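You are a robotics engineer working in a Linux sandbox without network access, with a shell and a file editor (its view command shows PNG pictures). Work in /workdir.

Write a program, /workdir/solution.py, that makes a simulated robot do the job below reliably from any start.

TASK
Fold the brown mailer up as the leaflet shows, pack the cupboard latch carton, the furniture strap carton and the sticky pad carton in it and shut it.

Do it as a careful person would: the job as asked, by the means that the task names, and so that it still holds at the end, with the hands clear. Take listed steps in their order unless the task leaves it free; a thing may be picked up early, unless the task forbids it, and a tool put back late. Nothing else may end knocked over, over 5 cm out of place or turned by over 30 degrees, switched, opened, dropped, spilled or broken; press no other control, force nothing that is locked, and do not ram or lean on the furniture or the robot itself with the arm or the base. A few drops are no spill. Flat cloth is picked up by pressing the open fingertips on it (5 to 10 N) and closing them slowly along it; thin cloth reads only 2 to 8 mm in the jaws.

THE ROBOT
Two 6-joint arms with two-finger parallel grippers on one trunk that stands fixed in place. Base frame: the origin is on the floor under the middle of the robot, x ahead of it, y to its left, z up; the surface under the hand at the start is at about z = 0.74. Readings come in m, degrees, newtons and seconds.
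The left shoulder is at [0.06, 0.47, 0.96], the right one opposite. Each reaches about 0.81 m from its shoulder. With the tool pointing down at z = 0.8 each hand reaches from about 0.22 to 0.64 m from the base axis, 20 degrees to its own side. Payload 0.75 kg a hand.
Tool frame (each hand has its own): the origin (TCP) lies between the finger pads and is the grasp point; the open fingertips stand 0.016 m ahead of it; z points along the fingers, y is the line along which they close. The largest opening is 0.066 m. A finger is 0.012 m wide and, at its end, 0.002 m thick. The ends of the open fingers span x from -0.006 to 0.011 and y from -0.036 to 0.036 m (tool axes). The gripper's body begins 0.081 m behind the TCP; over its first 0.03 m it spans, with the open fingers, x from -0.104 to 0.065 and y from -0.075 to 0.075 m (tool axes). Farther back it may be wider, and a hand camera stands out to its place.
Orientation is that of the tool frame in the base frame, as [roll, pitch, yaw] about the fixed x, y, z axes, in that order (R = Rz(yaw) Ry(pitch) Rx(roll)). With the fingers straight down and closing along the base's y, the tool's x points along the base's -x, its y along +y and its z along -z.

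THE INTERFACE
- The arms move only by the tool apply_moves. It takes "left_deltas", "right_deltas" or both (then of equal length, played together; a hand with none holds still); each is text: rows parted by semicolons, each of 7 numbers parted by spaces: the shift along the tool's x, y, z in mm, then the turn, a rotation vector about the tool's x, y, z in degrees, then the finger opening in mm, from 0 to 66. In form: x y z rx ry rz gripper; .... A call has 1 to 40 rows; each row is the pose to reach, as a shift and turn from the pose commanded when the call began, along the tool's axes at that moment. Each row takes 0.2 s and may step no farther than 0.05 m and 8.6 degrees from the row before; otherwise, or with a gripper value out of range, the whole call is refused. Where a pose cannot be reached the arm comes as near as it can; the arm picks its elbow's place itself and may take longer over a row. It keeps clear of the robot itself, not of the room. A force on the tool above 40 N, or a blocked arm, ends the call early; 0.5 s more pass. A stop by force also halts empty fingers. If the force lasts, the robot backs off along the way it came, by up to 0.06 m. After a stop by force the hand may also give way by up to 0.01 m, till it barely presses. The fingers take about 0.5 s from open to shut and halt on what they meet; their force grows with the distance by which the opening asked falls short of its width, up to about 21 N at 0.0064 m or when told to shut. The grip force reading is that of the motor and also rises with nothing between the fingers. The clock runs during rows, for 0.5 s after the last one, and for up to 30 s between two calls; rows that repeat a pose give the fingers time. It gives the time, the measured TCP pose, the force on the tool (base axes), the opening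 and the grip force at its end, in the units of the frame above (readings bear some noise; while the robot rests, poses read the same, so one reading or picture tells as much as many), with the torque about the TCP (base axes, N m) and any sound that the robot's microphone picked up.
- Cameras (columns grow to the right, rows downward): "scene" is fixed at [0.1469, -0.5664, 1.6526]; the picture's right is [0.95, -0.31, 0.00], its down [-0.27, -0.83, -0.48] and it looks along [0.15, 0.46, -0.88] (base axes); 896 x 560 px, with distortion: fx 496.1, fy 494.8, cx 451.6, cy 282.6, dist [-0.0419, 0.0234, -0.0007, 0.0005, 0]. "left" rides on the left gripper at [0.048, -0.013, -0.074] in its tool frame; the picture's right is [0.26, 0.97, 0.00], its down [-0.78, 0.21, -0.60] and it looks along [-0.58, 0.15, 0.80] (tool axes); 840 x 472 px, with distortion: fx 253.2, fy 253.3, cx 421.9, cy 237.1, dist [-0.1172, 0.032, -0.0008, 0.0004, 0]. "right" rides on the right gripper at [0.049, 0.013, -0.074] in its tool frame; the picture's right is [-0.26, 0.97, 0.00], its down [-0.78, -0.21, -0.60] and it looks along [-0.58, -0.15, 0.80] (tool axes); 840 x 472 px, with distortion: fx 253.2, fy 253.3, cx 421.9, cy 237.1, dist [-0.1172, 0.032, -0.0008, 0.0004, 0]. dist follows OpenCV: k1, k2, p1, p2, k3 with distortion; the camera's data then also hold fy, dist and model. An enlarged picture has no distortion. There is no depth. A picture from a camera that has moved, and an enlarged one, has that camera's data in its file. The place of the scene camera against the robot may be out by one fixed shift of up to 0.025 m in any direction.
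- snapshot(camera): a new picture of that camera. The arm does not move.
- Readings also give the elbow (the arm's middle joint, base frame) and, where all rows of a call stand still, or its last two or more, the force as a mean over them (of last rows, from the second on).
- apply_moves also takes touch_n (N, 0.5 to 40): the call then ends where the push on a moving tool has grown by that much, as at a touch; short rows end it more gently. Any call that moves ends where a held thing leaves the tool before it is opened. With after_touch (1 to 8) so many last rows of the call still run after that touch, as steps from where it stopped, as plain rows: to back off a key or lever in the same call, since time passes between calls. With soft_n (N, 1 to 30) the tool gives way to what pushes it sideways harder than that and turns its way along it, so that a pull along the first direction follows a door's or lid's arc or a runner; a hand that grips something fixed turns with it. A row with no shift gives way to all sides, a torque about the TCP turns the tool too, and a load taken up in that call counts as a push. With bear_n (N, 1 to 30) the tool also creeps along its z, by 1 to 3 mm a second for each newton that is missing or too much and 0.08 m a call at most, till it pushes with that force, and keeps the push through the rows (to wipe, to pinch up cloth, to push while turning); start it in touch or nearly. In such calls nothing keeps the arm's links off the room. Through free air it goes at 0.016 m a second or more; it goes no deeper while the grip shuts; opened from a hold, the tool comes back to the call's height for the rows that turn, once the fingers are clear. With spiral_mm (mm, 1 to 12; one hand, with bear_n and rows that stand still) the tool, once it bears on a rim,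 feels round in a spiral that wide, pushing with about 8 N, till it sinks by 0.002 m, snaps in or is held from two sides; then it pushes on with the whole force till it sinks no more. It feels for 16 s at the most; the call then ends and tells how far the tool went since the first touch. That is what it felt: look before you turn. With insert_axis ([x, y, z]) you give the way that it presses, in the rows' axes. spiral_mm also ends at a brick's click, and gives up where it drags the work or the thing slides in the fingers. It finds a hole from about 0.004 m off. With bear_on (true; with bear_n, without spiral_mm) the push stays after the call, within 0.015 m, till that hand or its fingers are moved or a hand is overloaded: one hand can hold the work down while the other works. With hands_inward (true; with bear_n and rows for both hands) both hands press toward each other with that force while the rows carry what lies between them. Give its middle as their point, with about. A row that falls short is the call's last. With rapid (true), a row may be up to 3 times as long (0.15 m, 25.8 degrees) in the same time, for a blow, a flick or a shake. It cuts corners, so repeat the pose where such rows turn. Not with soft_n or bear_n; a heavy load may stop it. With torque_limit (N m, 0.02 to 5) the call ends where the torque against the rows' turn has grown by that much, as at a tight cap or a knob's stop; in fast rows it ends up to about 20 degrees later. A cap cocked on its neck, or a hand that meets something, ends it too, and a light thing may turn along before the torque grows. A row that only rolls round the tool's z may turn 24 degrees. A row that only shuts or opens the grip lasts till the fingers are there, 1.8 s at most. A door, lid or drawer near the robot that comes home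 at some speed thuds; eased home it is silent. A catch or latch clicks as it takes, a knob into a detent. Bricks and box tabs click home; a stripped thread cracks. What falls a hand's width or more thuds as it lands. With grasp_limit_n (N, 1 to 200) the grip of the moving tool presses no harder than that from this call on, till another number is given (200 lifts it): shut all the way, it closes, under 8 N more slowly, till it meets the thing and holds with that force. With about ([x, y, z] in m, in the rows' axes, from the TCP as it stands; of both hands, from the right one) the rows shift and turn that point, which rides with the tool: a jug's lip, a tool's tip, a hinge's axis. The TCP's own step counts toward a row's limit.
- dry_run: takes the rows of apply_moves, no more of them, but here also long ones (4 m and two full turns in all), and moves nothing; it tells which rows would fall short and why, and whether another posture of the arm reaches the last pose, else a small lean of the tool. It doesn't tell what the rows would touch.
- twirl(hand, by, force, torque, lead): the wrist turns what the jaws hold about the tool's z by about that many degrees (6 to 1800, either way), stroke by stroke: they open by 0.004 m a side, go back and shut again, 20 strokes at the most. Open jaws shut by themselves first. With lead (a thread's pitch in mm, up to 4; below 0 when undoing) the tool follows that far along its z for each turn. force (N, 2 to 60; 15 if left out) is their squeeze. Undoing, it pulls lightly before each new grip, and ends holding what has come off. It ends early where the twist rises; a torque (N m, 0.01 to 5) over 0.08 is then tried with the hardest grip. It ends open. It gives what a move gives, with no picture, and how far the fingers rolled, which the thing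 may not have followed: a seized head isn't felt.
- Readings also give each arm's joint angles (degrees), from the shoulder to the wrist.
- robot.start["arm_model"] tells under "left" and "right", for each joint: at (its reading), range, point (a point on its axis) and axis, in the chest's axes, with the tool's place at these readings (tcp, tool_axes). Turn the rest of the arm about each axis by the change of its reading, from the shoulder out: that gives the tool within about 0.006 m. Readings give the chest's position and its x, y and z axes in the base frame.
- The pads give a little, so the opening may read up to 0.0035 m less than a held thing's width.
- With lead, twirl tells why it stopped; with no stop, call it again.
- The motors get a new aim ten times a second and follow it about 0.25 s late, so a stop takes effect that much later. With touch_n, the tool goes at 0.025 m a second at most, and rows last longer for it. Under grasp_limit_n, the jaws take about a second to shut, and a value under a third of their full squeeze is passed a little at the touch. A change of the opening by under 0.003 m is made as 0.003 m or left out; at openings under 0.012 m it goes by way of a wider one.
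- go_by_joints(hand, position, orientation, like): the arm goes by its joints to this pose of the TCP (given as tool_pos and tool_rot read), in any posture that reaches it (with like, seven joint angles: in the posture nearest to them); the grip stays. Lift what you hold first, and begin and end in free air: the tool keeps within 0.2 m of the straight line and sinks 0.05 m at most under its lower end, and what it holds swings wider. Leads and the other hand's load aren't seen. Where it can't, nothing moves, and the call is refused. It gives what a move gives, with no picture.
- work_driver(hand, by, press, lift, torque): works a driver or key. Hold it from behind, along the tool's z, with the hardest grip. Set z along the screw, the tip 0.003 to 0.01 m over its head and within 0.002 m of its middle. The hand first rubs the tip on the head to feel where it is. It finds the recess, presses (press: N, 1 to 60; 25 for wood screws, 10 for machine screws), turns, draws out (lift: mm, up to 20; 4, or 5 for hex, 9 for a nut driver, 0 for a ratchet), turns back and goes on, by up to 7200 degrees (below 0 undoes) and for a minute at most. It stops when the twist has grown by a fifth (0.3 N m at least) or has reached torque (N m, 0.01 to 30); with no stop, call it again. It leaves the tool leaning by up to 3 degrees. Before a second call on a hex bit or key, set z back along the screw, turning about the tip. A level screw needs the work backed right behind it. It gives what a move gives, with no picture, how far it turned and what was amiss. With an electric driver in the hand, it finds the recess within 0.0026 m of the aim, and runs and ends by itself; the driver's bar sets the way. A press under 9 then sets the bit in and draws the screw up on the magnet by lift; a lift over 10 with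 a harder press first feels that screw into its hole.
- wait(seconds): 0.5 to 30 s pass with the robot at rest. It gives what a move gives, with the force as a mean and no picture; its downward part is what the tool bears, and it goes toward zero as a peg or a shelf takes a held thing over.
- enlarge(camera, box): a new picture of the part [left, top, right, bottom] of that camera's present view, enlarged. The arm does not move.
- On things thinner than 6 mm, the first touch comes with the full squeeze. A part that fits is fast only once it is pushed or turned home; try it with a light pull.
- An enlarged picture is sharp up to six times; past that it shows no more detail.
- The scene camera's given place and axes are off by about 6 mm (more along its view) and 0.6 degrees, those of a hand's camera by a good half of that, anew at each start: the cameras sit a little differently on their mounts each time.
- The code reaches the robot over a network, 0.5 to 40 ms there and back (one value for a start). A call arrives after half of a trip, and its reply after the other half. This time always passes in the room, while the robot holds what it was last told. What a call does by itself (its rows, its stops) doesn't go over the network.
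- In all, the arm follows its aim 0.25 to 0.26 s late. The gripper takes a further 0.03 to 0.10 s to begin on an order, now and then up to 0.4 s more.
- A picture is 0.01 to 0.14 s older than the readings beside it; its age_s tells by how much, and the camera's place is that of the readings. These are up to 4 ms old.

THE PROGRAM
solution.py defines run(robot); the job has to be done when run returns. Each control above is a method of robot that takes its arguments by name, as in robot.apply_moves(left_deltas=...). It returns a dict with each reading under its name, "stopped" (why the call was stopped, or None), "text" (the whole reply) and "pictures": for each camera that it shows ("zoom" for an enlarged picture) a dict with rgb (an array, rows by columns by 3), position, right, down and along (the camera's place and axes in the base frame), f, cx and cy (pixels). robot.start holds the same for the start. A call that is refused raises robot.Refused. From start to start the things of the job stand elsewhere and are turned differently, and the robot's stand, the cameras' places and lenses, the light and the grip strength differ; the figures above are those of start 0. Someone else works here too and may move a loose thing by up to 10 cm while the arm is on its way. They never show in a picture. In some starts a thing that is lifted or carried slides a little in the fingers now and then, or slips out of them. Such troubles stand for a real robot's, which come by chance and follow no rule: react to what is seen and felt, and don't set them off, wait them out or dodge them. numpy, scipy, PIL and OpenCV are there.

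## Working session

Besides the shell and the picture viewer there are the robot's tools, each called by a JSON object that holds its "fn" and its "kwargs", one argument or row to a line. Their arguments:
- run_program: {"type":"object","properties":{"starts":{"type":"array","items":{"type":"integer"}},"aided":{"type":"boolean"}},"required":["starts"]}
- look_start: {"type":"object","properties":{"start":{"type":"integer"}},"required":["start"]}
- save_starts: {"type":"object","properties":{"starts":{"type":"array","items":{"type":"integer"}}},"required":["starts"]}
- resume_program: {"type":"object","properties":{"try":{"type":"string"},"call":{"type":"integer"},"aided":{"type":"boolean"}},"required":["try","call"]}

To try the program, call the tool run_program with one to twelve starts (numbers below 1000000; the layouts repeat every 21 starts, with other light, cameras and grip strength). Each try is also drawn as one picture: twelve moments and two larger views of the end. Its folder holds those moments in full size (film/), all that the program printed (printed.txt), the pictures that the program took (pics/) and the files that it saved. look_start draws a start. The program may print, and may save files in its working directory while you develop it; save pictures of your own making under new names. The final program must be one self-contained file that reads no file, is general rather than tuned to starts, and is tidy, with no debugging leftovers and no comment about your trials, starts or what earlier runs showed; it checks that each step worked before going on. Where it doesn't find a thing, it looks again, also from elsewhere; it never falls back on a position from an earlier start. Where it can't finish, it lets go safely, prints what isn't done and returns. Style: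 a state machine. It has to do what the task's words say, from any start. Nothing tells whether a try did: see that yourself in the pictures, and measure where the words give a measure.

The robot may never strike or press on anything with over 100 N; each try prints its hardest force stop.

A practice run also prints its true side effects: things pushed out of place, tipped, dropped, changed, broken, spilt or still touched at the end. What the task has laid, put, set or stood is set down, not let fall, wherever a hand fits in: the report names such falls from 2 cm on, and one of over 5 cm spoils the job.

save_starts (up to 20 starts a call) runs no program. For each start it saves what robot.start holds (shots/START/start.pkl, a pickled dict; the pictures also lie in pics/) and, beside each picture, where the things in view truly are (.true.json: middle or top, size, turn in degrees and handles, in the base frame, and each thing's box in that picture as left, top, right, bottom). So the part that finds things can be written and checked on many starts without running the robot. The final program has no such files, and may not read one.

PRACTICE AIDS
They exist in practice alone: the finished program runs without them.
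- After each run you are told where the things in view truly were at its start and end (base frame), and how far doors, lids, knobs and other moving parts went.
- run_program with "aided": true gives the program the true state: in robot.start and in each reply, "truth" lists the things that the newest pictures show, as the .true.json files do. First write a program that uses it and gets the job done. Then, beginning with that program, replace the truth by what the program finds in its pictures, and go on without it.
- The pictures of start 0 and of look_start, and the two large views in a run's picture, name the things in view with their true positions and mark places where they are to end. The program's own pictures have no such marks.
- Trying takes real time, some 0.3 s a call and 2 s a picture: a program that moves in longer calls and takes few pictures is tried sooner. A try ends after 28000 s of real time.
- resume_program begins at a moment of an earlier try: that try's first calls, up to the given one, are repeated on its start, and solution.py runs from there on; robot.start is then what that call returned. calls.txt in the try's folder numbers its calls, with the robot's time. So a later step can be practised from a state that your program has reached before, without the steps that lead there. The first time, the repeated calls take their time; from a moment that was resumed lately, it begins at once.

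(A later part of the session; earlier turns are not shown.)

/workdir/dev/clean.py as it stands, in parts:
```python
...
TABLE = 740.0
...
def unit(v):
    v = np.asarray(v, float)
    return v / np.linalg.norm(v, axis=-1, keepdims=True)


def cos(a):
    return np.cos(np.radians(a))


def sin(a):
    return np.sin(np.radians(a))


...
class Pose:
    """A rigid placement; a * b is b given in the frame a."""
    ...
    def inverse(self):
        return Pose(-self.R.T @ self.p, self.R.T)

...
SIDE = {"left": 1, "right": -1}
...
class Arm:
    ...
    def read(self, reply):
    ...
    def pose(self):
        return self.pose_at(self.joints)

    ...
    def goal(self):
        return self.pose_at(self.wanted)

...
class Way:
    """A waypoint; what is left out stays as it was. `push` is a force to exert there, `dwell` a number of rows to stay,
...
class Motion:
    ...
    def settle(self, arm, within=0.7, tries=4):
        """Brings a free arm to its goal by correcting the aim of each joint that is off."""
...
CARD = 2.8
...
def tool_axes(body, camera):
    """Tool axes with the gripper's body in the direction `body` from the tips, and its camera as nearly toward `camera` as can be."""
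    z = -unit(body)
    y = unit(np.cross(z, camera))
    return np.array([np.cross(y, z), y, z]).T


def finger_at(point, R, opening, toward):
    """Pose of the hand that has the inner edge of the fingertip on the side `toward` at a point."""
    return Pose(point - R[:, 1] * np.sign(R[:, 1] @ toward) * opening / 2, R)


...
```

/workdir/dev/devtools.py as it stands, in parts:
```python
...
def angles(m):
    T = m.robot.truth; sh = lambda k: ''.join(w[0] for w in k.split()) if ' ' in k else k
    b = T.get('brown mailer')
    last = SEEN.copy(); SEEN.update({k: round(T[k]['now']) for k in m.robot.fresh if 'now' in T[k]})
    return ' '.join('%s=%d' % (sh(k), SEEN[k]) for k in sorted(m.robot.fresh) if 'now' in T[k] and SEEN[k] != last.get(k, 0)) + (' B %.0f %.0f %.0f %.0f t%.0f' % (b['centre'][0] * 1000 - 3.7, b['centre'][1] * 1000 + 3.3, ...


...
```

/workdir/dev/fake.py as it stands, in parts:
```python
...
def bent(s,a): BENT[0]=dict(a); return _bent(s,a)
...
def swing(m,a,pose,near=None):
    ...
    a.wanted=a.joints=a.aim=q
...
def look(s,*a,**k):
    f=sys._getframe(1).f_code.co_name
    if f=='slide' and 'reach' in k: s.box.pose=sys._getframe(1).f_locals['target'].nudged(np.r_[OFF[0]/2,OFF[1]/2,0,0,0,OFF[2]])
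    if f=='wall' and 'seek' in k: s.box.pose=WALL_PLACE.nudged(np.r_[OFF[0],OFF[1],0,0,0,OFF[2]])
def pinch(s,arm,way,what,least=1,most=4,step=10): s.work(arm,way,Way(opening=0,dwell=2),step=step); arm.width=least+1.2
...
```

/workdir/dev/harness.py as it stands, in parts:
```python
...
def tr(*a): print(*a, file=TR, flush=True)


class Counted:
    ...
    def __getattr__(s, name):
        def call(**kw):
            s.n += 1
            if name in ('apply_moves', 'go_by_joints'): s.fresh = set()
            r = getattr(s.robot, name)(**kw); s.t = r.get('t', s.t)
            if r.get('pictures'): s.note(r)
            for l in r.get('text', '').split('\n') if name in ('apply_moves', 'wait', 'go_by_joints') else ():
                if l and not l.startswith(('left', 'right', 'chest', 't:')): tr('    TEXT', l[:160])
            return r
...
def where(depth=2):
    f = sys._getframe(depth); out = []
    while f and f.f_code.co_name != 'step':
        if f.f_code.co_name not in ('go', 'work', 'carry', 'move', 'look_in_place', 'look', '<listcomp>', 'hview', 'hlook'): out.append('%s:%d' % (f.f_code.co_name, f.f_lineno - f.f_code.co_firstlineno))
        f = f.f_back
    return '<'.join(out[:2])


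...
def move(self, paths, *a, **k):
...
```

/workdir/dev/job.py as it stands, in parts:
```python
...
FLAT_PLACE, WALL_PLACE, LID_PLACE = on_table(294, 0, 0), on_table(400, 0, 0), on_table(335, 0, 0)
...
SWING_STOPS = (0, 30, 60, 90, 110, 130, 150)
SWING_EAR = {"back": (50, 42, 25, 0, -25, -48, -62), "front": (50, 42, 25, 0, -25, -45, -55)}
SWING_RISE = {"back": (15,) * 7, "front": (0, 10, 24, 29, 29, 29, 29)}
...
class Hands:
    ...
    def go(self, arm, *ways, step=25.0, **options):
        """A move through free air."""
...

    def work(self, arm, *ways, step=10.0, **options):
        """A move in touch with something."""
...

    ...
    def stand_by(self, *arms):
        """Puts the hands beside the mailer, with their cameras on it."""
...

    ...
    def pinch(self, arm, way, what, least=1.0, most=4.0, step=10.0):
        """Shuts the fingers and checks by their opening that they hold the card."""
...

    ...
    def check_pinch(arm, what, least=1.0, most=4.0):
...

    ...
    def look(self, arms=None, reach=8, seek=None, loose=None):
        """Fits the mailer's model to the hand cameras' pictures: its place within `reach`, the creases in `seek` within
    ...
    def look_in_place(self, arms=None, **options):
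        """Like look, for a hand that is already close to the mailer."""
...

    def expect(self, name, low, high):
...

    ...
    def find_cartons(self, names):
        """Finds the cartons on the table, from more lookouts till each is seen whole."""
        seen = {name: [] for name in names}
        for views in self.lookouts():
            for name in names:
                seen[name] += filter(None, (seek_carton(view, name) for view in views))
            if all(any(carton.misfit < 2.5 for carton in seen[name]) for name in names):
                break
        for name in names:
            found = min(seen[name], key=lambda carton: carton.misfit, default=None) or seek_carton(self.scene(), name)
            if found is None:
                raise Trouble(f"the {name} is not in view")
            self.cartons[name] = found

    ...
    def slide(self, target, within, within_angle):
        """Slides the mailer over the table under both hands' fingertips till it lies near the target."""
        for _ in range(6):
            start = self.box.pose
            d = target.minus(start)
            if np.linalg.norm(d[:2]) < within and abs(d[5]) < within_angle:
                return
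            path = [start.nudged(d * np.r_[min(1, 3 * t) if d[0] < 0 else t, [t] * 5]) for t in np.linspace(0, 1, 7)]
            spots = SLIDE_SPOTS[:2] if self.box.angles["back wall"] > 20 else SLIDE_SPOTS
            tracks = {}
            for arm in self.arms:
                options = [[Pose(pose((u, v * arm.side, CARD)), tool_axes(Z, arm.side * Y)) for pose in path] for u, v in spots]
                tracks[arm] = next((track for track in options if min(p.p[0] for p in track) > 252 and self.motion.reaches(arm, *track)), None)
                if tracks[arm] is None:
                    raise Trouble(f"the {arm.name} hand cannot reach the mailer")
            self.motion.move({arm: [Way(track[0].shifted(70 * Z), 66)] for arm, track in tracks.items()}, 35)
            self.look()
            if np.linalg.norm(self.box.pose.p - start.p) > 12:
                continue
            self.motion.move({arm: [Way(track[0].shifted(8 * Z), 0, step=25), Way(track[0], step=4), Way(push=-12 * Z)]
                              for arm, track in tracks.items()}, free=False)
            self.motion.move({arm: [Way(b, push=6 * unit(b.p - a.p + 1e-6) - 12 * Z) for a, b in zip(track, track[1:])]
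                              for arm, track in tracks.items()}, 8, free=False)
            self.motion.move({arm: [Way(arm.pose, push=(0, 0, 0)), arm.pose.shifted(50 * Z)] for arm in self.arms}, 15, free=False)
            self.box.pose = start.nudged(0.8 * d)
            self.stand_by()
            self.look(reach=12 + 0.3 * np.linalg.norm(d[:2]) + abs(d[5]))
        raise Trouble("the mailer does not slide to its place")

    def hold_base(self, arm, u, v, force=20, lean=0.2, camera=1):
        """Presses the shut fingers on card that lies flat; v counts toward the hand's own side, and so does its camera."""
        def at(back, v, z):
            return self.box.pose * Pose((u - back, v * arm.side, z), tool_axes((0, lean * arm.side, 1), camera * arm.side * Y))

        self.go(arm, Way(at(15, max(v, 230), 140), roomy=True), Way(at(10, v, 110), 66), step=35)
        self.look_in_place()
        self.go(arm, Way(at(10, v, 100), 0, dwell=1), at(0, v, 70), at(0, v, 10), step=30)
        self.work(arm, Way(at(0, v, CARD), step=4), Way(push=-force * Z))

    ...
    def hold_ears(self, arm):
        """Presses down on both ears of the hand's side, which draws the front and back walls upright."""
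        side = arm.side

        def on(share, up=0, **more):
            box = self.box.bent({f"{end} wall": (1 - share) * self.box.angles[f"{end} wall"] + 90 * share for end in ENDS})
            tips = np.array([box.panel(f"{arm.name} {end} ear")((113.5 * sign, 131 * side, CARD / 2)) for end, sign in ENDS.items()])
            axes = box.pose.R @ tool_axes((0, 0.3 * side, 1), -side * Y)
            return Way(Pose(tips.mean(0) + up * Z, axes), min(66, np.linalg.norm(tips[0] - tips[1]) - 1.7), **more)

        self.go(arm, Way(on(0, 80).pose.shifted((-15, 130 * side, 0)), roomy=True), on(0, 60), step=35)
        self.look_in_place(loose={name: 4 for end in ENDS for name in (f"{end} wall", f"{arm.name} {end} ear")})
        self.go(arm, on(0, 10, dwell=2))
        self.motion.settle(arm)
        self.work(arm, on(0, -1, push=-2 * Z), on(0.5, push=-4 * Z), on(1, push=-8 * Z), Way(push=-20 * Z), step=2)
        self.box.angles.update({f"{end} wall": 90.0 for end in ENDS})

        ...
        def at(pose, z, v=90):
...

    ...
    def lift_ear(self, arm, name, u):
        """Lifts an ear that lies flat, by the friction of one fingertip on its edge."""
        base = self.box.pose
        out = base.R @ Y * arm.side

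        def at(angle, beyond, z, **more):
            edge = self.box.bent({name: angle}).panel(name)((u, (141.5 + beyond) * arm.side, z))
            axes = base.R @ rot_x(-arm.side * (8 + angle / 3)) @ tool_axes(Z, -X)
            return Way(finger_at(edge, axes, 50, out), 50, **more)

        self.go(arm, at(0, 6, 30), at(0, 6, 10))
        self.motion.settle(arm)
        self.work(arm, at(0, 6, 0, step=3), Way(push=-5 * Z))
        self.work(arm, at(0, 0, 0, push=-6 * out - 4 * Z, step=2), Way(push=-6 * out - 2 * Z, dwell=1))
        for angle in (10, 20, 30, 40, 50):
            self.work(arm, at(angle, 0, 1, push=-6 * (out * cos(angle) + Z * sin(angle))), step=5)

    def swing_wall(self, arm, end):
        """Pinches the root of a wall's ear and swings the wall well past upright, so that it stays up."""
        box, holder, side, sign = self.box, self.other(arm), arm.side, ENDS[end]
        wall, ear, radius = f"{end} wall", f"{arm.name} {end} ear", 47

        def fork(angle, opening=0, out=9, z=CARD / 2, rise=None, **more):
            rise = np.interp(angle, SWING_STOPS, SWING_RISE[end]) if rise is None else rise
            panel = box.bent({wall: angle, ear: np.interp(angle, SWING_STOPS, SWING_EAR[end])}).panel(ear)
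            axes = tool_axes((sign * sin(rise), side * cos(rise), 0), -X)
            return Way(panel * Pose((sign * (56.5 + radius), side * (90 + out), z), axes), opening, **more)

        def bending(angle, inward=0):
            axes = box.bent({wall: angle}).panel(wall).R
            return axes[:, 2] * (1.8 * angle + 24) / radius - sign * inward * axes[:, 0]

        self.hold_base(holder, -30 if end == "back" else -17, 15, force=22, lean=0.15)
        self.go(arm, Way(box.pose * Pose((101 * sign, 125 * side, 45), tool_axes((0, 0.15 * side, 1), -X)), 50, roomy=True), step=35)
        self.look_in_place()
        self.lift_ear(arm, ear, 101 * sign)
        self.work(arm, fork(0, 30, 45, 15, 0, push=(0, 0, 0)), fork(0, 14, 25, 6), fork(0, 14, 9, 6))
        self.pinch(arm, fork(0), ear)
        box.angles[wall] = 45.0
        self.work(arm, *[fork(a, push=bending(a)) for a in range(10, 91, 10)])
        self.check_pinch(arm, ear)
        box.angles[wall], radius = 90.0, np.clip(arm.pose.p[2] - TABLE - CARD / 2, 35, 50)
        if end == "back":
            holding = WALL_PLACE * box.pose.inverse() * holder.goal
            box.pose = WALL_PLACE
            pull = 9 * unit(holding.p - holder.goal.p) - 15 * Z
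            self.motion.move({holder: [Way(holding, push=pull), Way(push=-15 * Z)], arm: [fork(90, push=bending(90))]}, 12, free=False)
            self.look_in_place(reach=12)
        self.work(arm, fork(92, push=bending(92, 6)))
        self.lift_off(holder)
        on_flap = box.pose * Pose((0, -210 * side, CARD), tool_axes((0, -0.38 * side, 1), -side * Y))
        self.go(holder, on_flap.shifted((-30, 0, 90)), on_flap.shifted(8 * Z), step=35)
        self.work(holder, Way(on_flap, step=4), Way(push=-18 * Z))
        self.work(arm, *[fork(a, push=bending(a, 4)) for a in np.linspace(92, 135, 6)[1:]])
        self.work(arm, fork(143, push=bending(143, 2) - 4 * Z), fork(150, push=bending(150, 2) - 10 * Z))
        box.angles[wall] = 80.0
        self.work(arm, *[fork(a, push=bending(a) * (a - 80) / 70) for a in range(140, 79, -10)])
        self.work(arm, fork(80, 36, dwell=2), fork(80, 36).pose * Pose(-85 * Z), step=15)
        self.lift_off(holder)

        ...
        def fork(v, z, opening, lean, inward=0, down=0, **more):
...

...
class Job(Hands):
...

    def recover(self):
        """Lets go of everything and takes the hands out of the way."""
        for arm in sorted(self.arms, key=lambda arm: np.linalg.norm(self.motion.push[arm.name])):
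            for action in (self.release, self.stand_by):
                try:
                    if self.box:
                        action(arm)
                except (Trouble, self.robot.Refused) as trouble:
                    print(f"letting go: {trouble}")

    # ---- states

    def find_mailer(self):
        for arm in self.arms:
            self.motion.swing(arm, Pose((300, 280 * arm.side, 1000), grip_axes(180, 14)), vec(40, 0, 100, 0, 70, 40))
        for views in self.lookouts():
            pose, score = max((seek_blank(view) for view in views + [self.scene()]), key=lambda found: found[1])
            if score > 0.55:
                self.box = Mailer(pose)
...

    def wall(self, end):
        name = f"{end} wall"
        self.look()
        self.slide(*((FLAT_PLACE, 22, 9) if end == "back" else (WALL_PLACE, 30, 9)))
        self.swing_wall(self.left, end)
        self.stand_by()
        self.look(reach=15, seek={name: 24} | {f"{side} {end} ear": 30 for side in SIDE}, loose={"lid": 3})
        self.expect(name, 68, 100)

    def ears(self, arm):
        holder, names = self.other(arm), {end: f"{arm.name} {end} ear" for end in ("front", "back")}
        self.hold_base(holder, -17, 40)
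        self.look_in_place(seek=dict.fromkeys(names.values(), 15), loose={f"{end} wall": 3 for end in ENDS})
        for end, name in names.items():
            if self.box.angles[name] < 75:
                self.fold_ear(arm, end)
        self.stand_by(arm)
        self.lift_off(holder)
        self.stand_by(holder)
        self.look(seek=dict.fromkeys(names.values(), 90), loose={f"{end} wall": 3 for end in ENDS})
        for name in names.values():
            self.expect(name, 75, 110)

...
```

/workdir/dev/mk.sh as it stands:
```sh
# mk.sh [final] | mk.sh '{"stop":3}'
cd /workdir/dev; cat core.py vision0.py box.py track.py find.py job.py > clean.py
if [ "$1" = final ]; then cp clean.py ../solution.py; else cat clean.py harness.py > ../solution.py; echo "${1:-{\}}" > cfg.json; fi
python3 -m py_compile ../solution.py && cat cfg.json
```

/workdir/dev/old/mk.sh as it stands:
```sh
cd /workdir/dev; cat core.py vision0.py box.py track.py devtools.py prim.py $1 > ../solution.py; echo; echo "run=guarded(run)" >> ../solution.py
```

```bash
cd /workdir/dev; cat > rp.py <<'E'
def rp(f,*pairs):
    s=open('/workdir/dev/'+f).read()
    for a,b in zip(pairs[::2],pairs[1::2]):
        assert s.count(a)==1,(s.count(a),a)
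        s=s.replace(a,b)
    open('/workdir/dev/'+f,'w').write(s)
def between(f,a,b,new):
    s=open('/workdir/dev/'+f).read(); i=s.index(a); j=s.index(b,i); open('/workdir/dev/'+f,'w').write(s[:i]+new+s[j:])
E
python3 - <<'E'
from rp import *
between('job.py','''        self.hold_base(holder, -30 if end''','''        self.work(arm, fork(92, push''','''        def under(beyond, below):
            panel = box.bent({ear: np.interp(start, SWING_STOPS, SWING_EAR[end])}).panel(ear)
            point = edge() + panel.R @ (0, side * beyond, -below)
            return Way(finger_at(np.maximum(point, (-np.inf, -np.inf, TABLE + 2.5)), fork(start).pose.R, 36, -panel.R[:, 2]), 36)

        def edge():
            return box.panel(ear)((sign * (56.5 + radius), side * 141.5, 0))

        self.hold_base(holder, -30 if end == "back" else -17, 15, lean=0.15)
        if edge()[2] < TABLE + 7:
            self.lift_ear(arm, ear, 101 * sign)
        start = max(0.0, box.angles[wall])
        self.go(arm, Way(under(45, 7).pose, 36, roomy=True), under(12, 7))
        self.motion.settle(arm, within=1.2)
        self.work(arm, under(-11, 7), fork(start, 30, 32, 15), fork(start, 14, 22, 6), fork(start, 14, 9, 6), step=7)
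        self.pinch(arm, fork(start), ear)
        box.angles[wall] = 45.0
        self.work(arm, *[fork(a, push=bending(a)) for a in range(10, 91, 10) if a > start])
        self.check_pinch(arm, ear)
        box.angles[wall], radius = 90.0, np.clip(arm.pose.p[2] - TABLE - CARD / 2, 35, 50)
        if end == "back":
            holding = WALL_PLACE * box.pose.inverse() * holder.goal
            box.pose = WALL_PLACE
            self.work(holder, Way(push=5 * unit(holding.p - holder.goal.p) - 9 * Z))
            self.motion.move({holder: [holding, Way(push=-12 * Z)], arm: [fork(90, push=bending(90))]}, 10, free=False)
            self.look(reach=20)
''')
rp('job.py','''        """Lifts an ear that lies flat, by the friction of one fingertip on its edge."""
        base = self.box.pose
''','''        """Bends up an ear that lies flat, by the friction of one fingertip on its edge, so that it stays off the table."""
        self.go(arm, Way(self.box.pose * Pose((u, 125 * arm.side, 45), tool_axes((0, 0.15 * arm.side, 1), -X)), 50, roomy=True), step=35)
        self.look_in_place()
        base = self.box.pose
''','''(out * cos(angle) + Z * sin(angle))), step=5)
''','''(out * cos(angle) + Z * sin(angle))), step=5)
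        self.work(arm, at(50, 8, 1, push=(0, 0, 0)), at(45, 30, 1))
        self.box.angles[name] = 18.0
        self.look_in_place([arm], seek={name: 18})
        self.expect(name, 8, 60)
''','''        def fork(angle, opening=0, out=9, z=CARD / 2, rise=None, **more):
            rise = np.interp(angle, SWING_STOPS, SWING_RISE[end]) if rise is None else rise
''','''        def fork(angle, opening=0, out=9, z=CARD / 2, **more):
            rise = np.interp(angle, SWING_STOPS, SWING_RISE[end])
''','def hold_base(self, arm, u, v, force=20,','def hold_base(self, arm, u, v, force=18,',
'Way(on_flap, step=4), Way(push=-18 * Z)','Way(on_flap, step=4), Way(push=-16 * Z)',
'Way(push=-20 * Z), step=2','Way(push=-18 * Z), step=2',
'tool_axes(Z, arm.side * Y)) for pose in path]','tool_axes((0.2, 0, 1), arm.side * Y)) for pose in path]',
'carton.misfit < 2.5','carton.misfit < 3')
between('job.py','    def wall(self, end):','    def ears(','''    def wall(self, end):
        name = f"{end} wall"
        creases = dict(seek={name: 45} | {f"{side} {end} ear": 36 for side in SIDE}, loose={"lid": 3})
        self.look(**creases)
        if self.box.angles[name] < 68:
            if end == "front":
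                self.slide(WALL_PLACE, 30, 9)
            elif self.box.angles[name] < 10:
                self.slide(FLAT_PLACE, 22, 9)
            self.swing_wall(self.left, end)
            self.stand_by()
            self.look(reach=15, **creases)
        self.expect(name, 68, 100)

''')
between('job.py','    def recover(self):','    # ---- states','''    def recover(self):
        """Lets go of everything, takes the hands out of the way and makes their aims known again."""
        biases = [arm.bias for arm in self.arms]
        for arm in sorted(self.arms, key=lambda arm: np.linalg.norm(self.motion.push[arm.name])) if self.box else ():
            for action in (self.release, self.stand_by, lambda arm: self.motion.swing(arm, arm.goal)):
                try:
                    action(arm)
                except (Trouble, self.robot.Refused) as trouble:
                    print(f"letting go: {trouble}")
        self.left.bias, self.right.bias = biases

''')
rp('harness.py',"if l and not l.startswith(('left', 'right', 'chest', 't:')): tr('    TEXT', l[:160])","if l and not l.startswith(('left_', 'right_', 'chest', 't:', 'stops so')): tr('    TEXT', l[:260])",
"'<listcomp>', 'hview', 'hlook')","'<listcomp>', 'hview', 'hlook', 'pinch')")
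rp('fake.py',"    if f=='wall' and 'seek' in k:","    if f=='wall' and 'reach' in k:")
E
python3 fake.py 2 5 | tail -12; grep -n "ck0[23]" ../runs/057_start2/trace.txt; sh mk.sh '{"resume":"/workdir/runs/057_start2/ck01_28.pkl"}'
```

```text
== measure the arms
  sights 12
== fold the back wall
== fold the front wall
  ! swing_wall:32<wall:9 l dummy/table=7
  ! swing_wall:49<wall:9 l dummy/table=7
  ! swing_wall:50<wall:9 l dummy/table=7
low (array([358., 278., 764.]), 'swing_wall:41<wall:9')
low (array([346., 288., 766.]), 'swing_wall:50<wall:9')
low (array([342., 279., 766.]), 'swing_wall:46<wall:9')
low (array([346., 288., 766.]), 'swing_wall:49<wall:9')
low (array([346., 288., 766.]), 'swing_wall:32<wall:9')
108:== measure the arms  ck02_91.pkl t121 real139
128:== fold the back wall  ck03_119.pkl t159 real178
152:== fold the back wall  ck03_148.pkl t200 real243
185:== fold the back wall  ck03_179.pkl t242 real313
248:== fold the back wall  ck03_217.pkl t294 real395
{"resume":"/workdir/runs/057_start2/ck01_28.pkl"}
```

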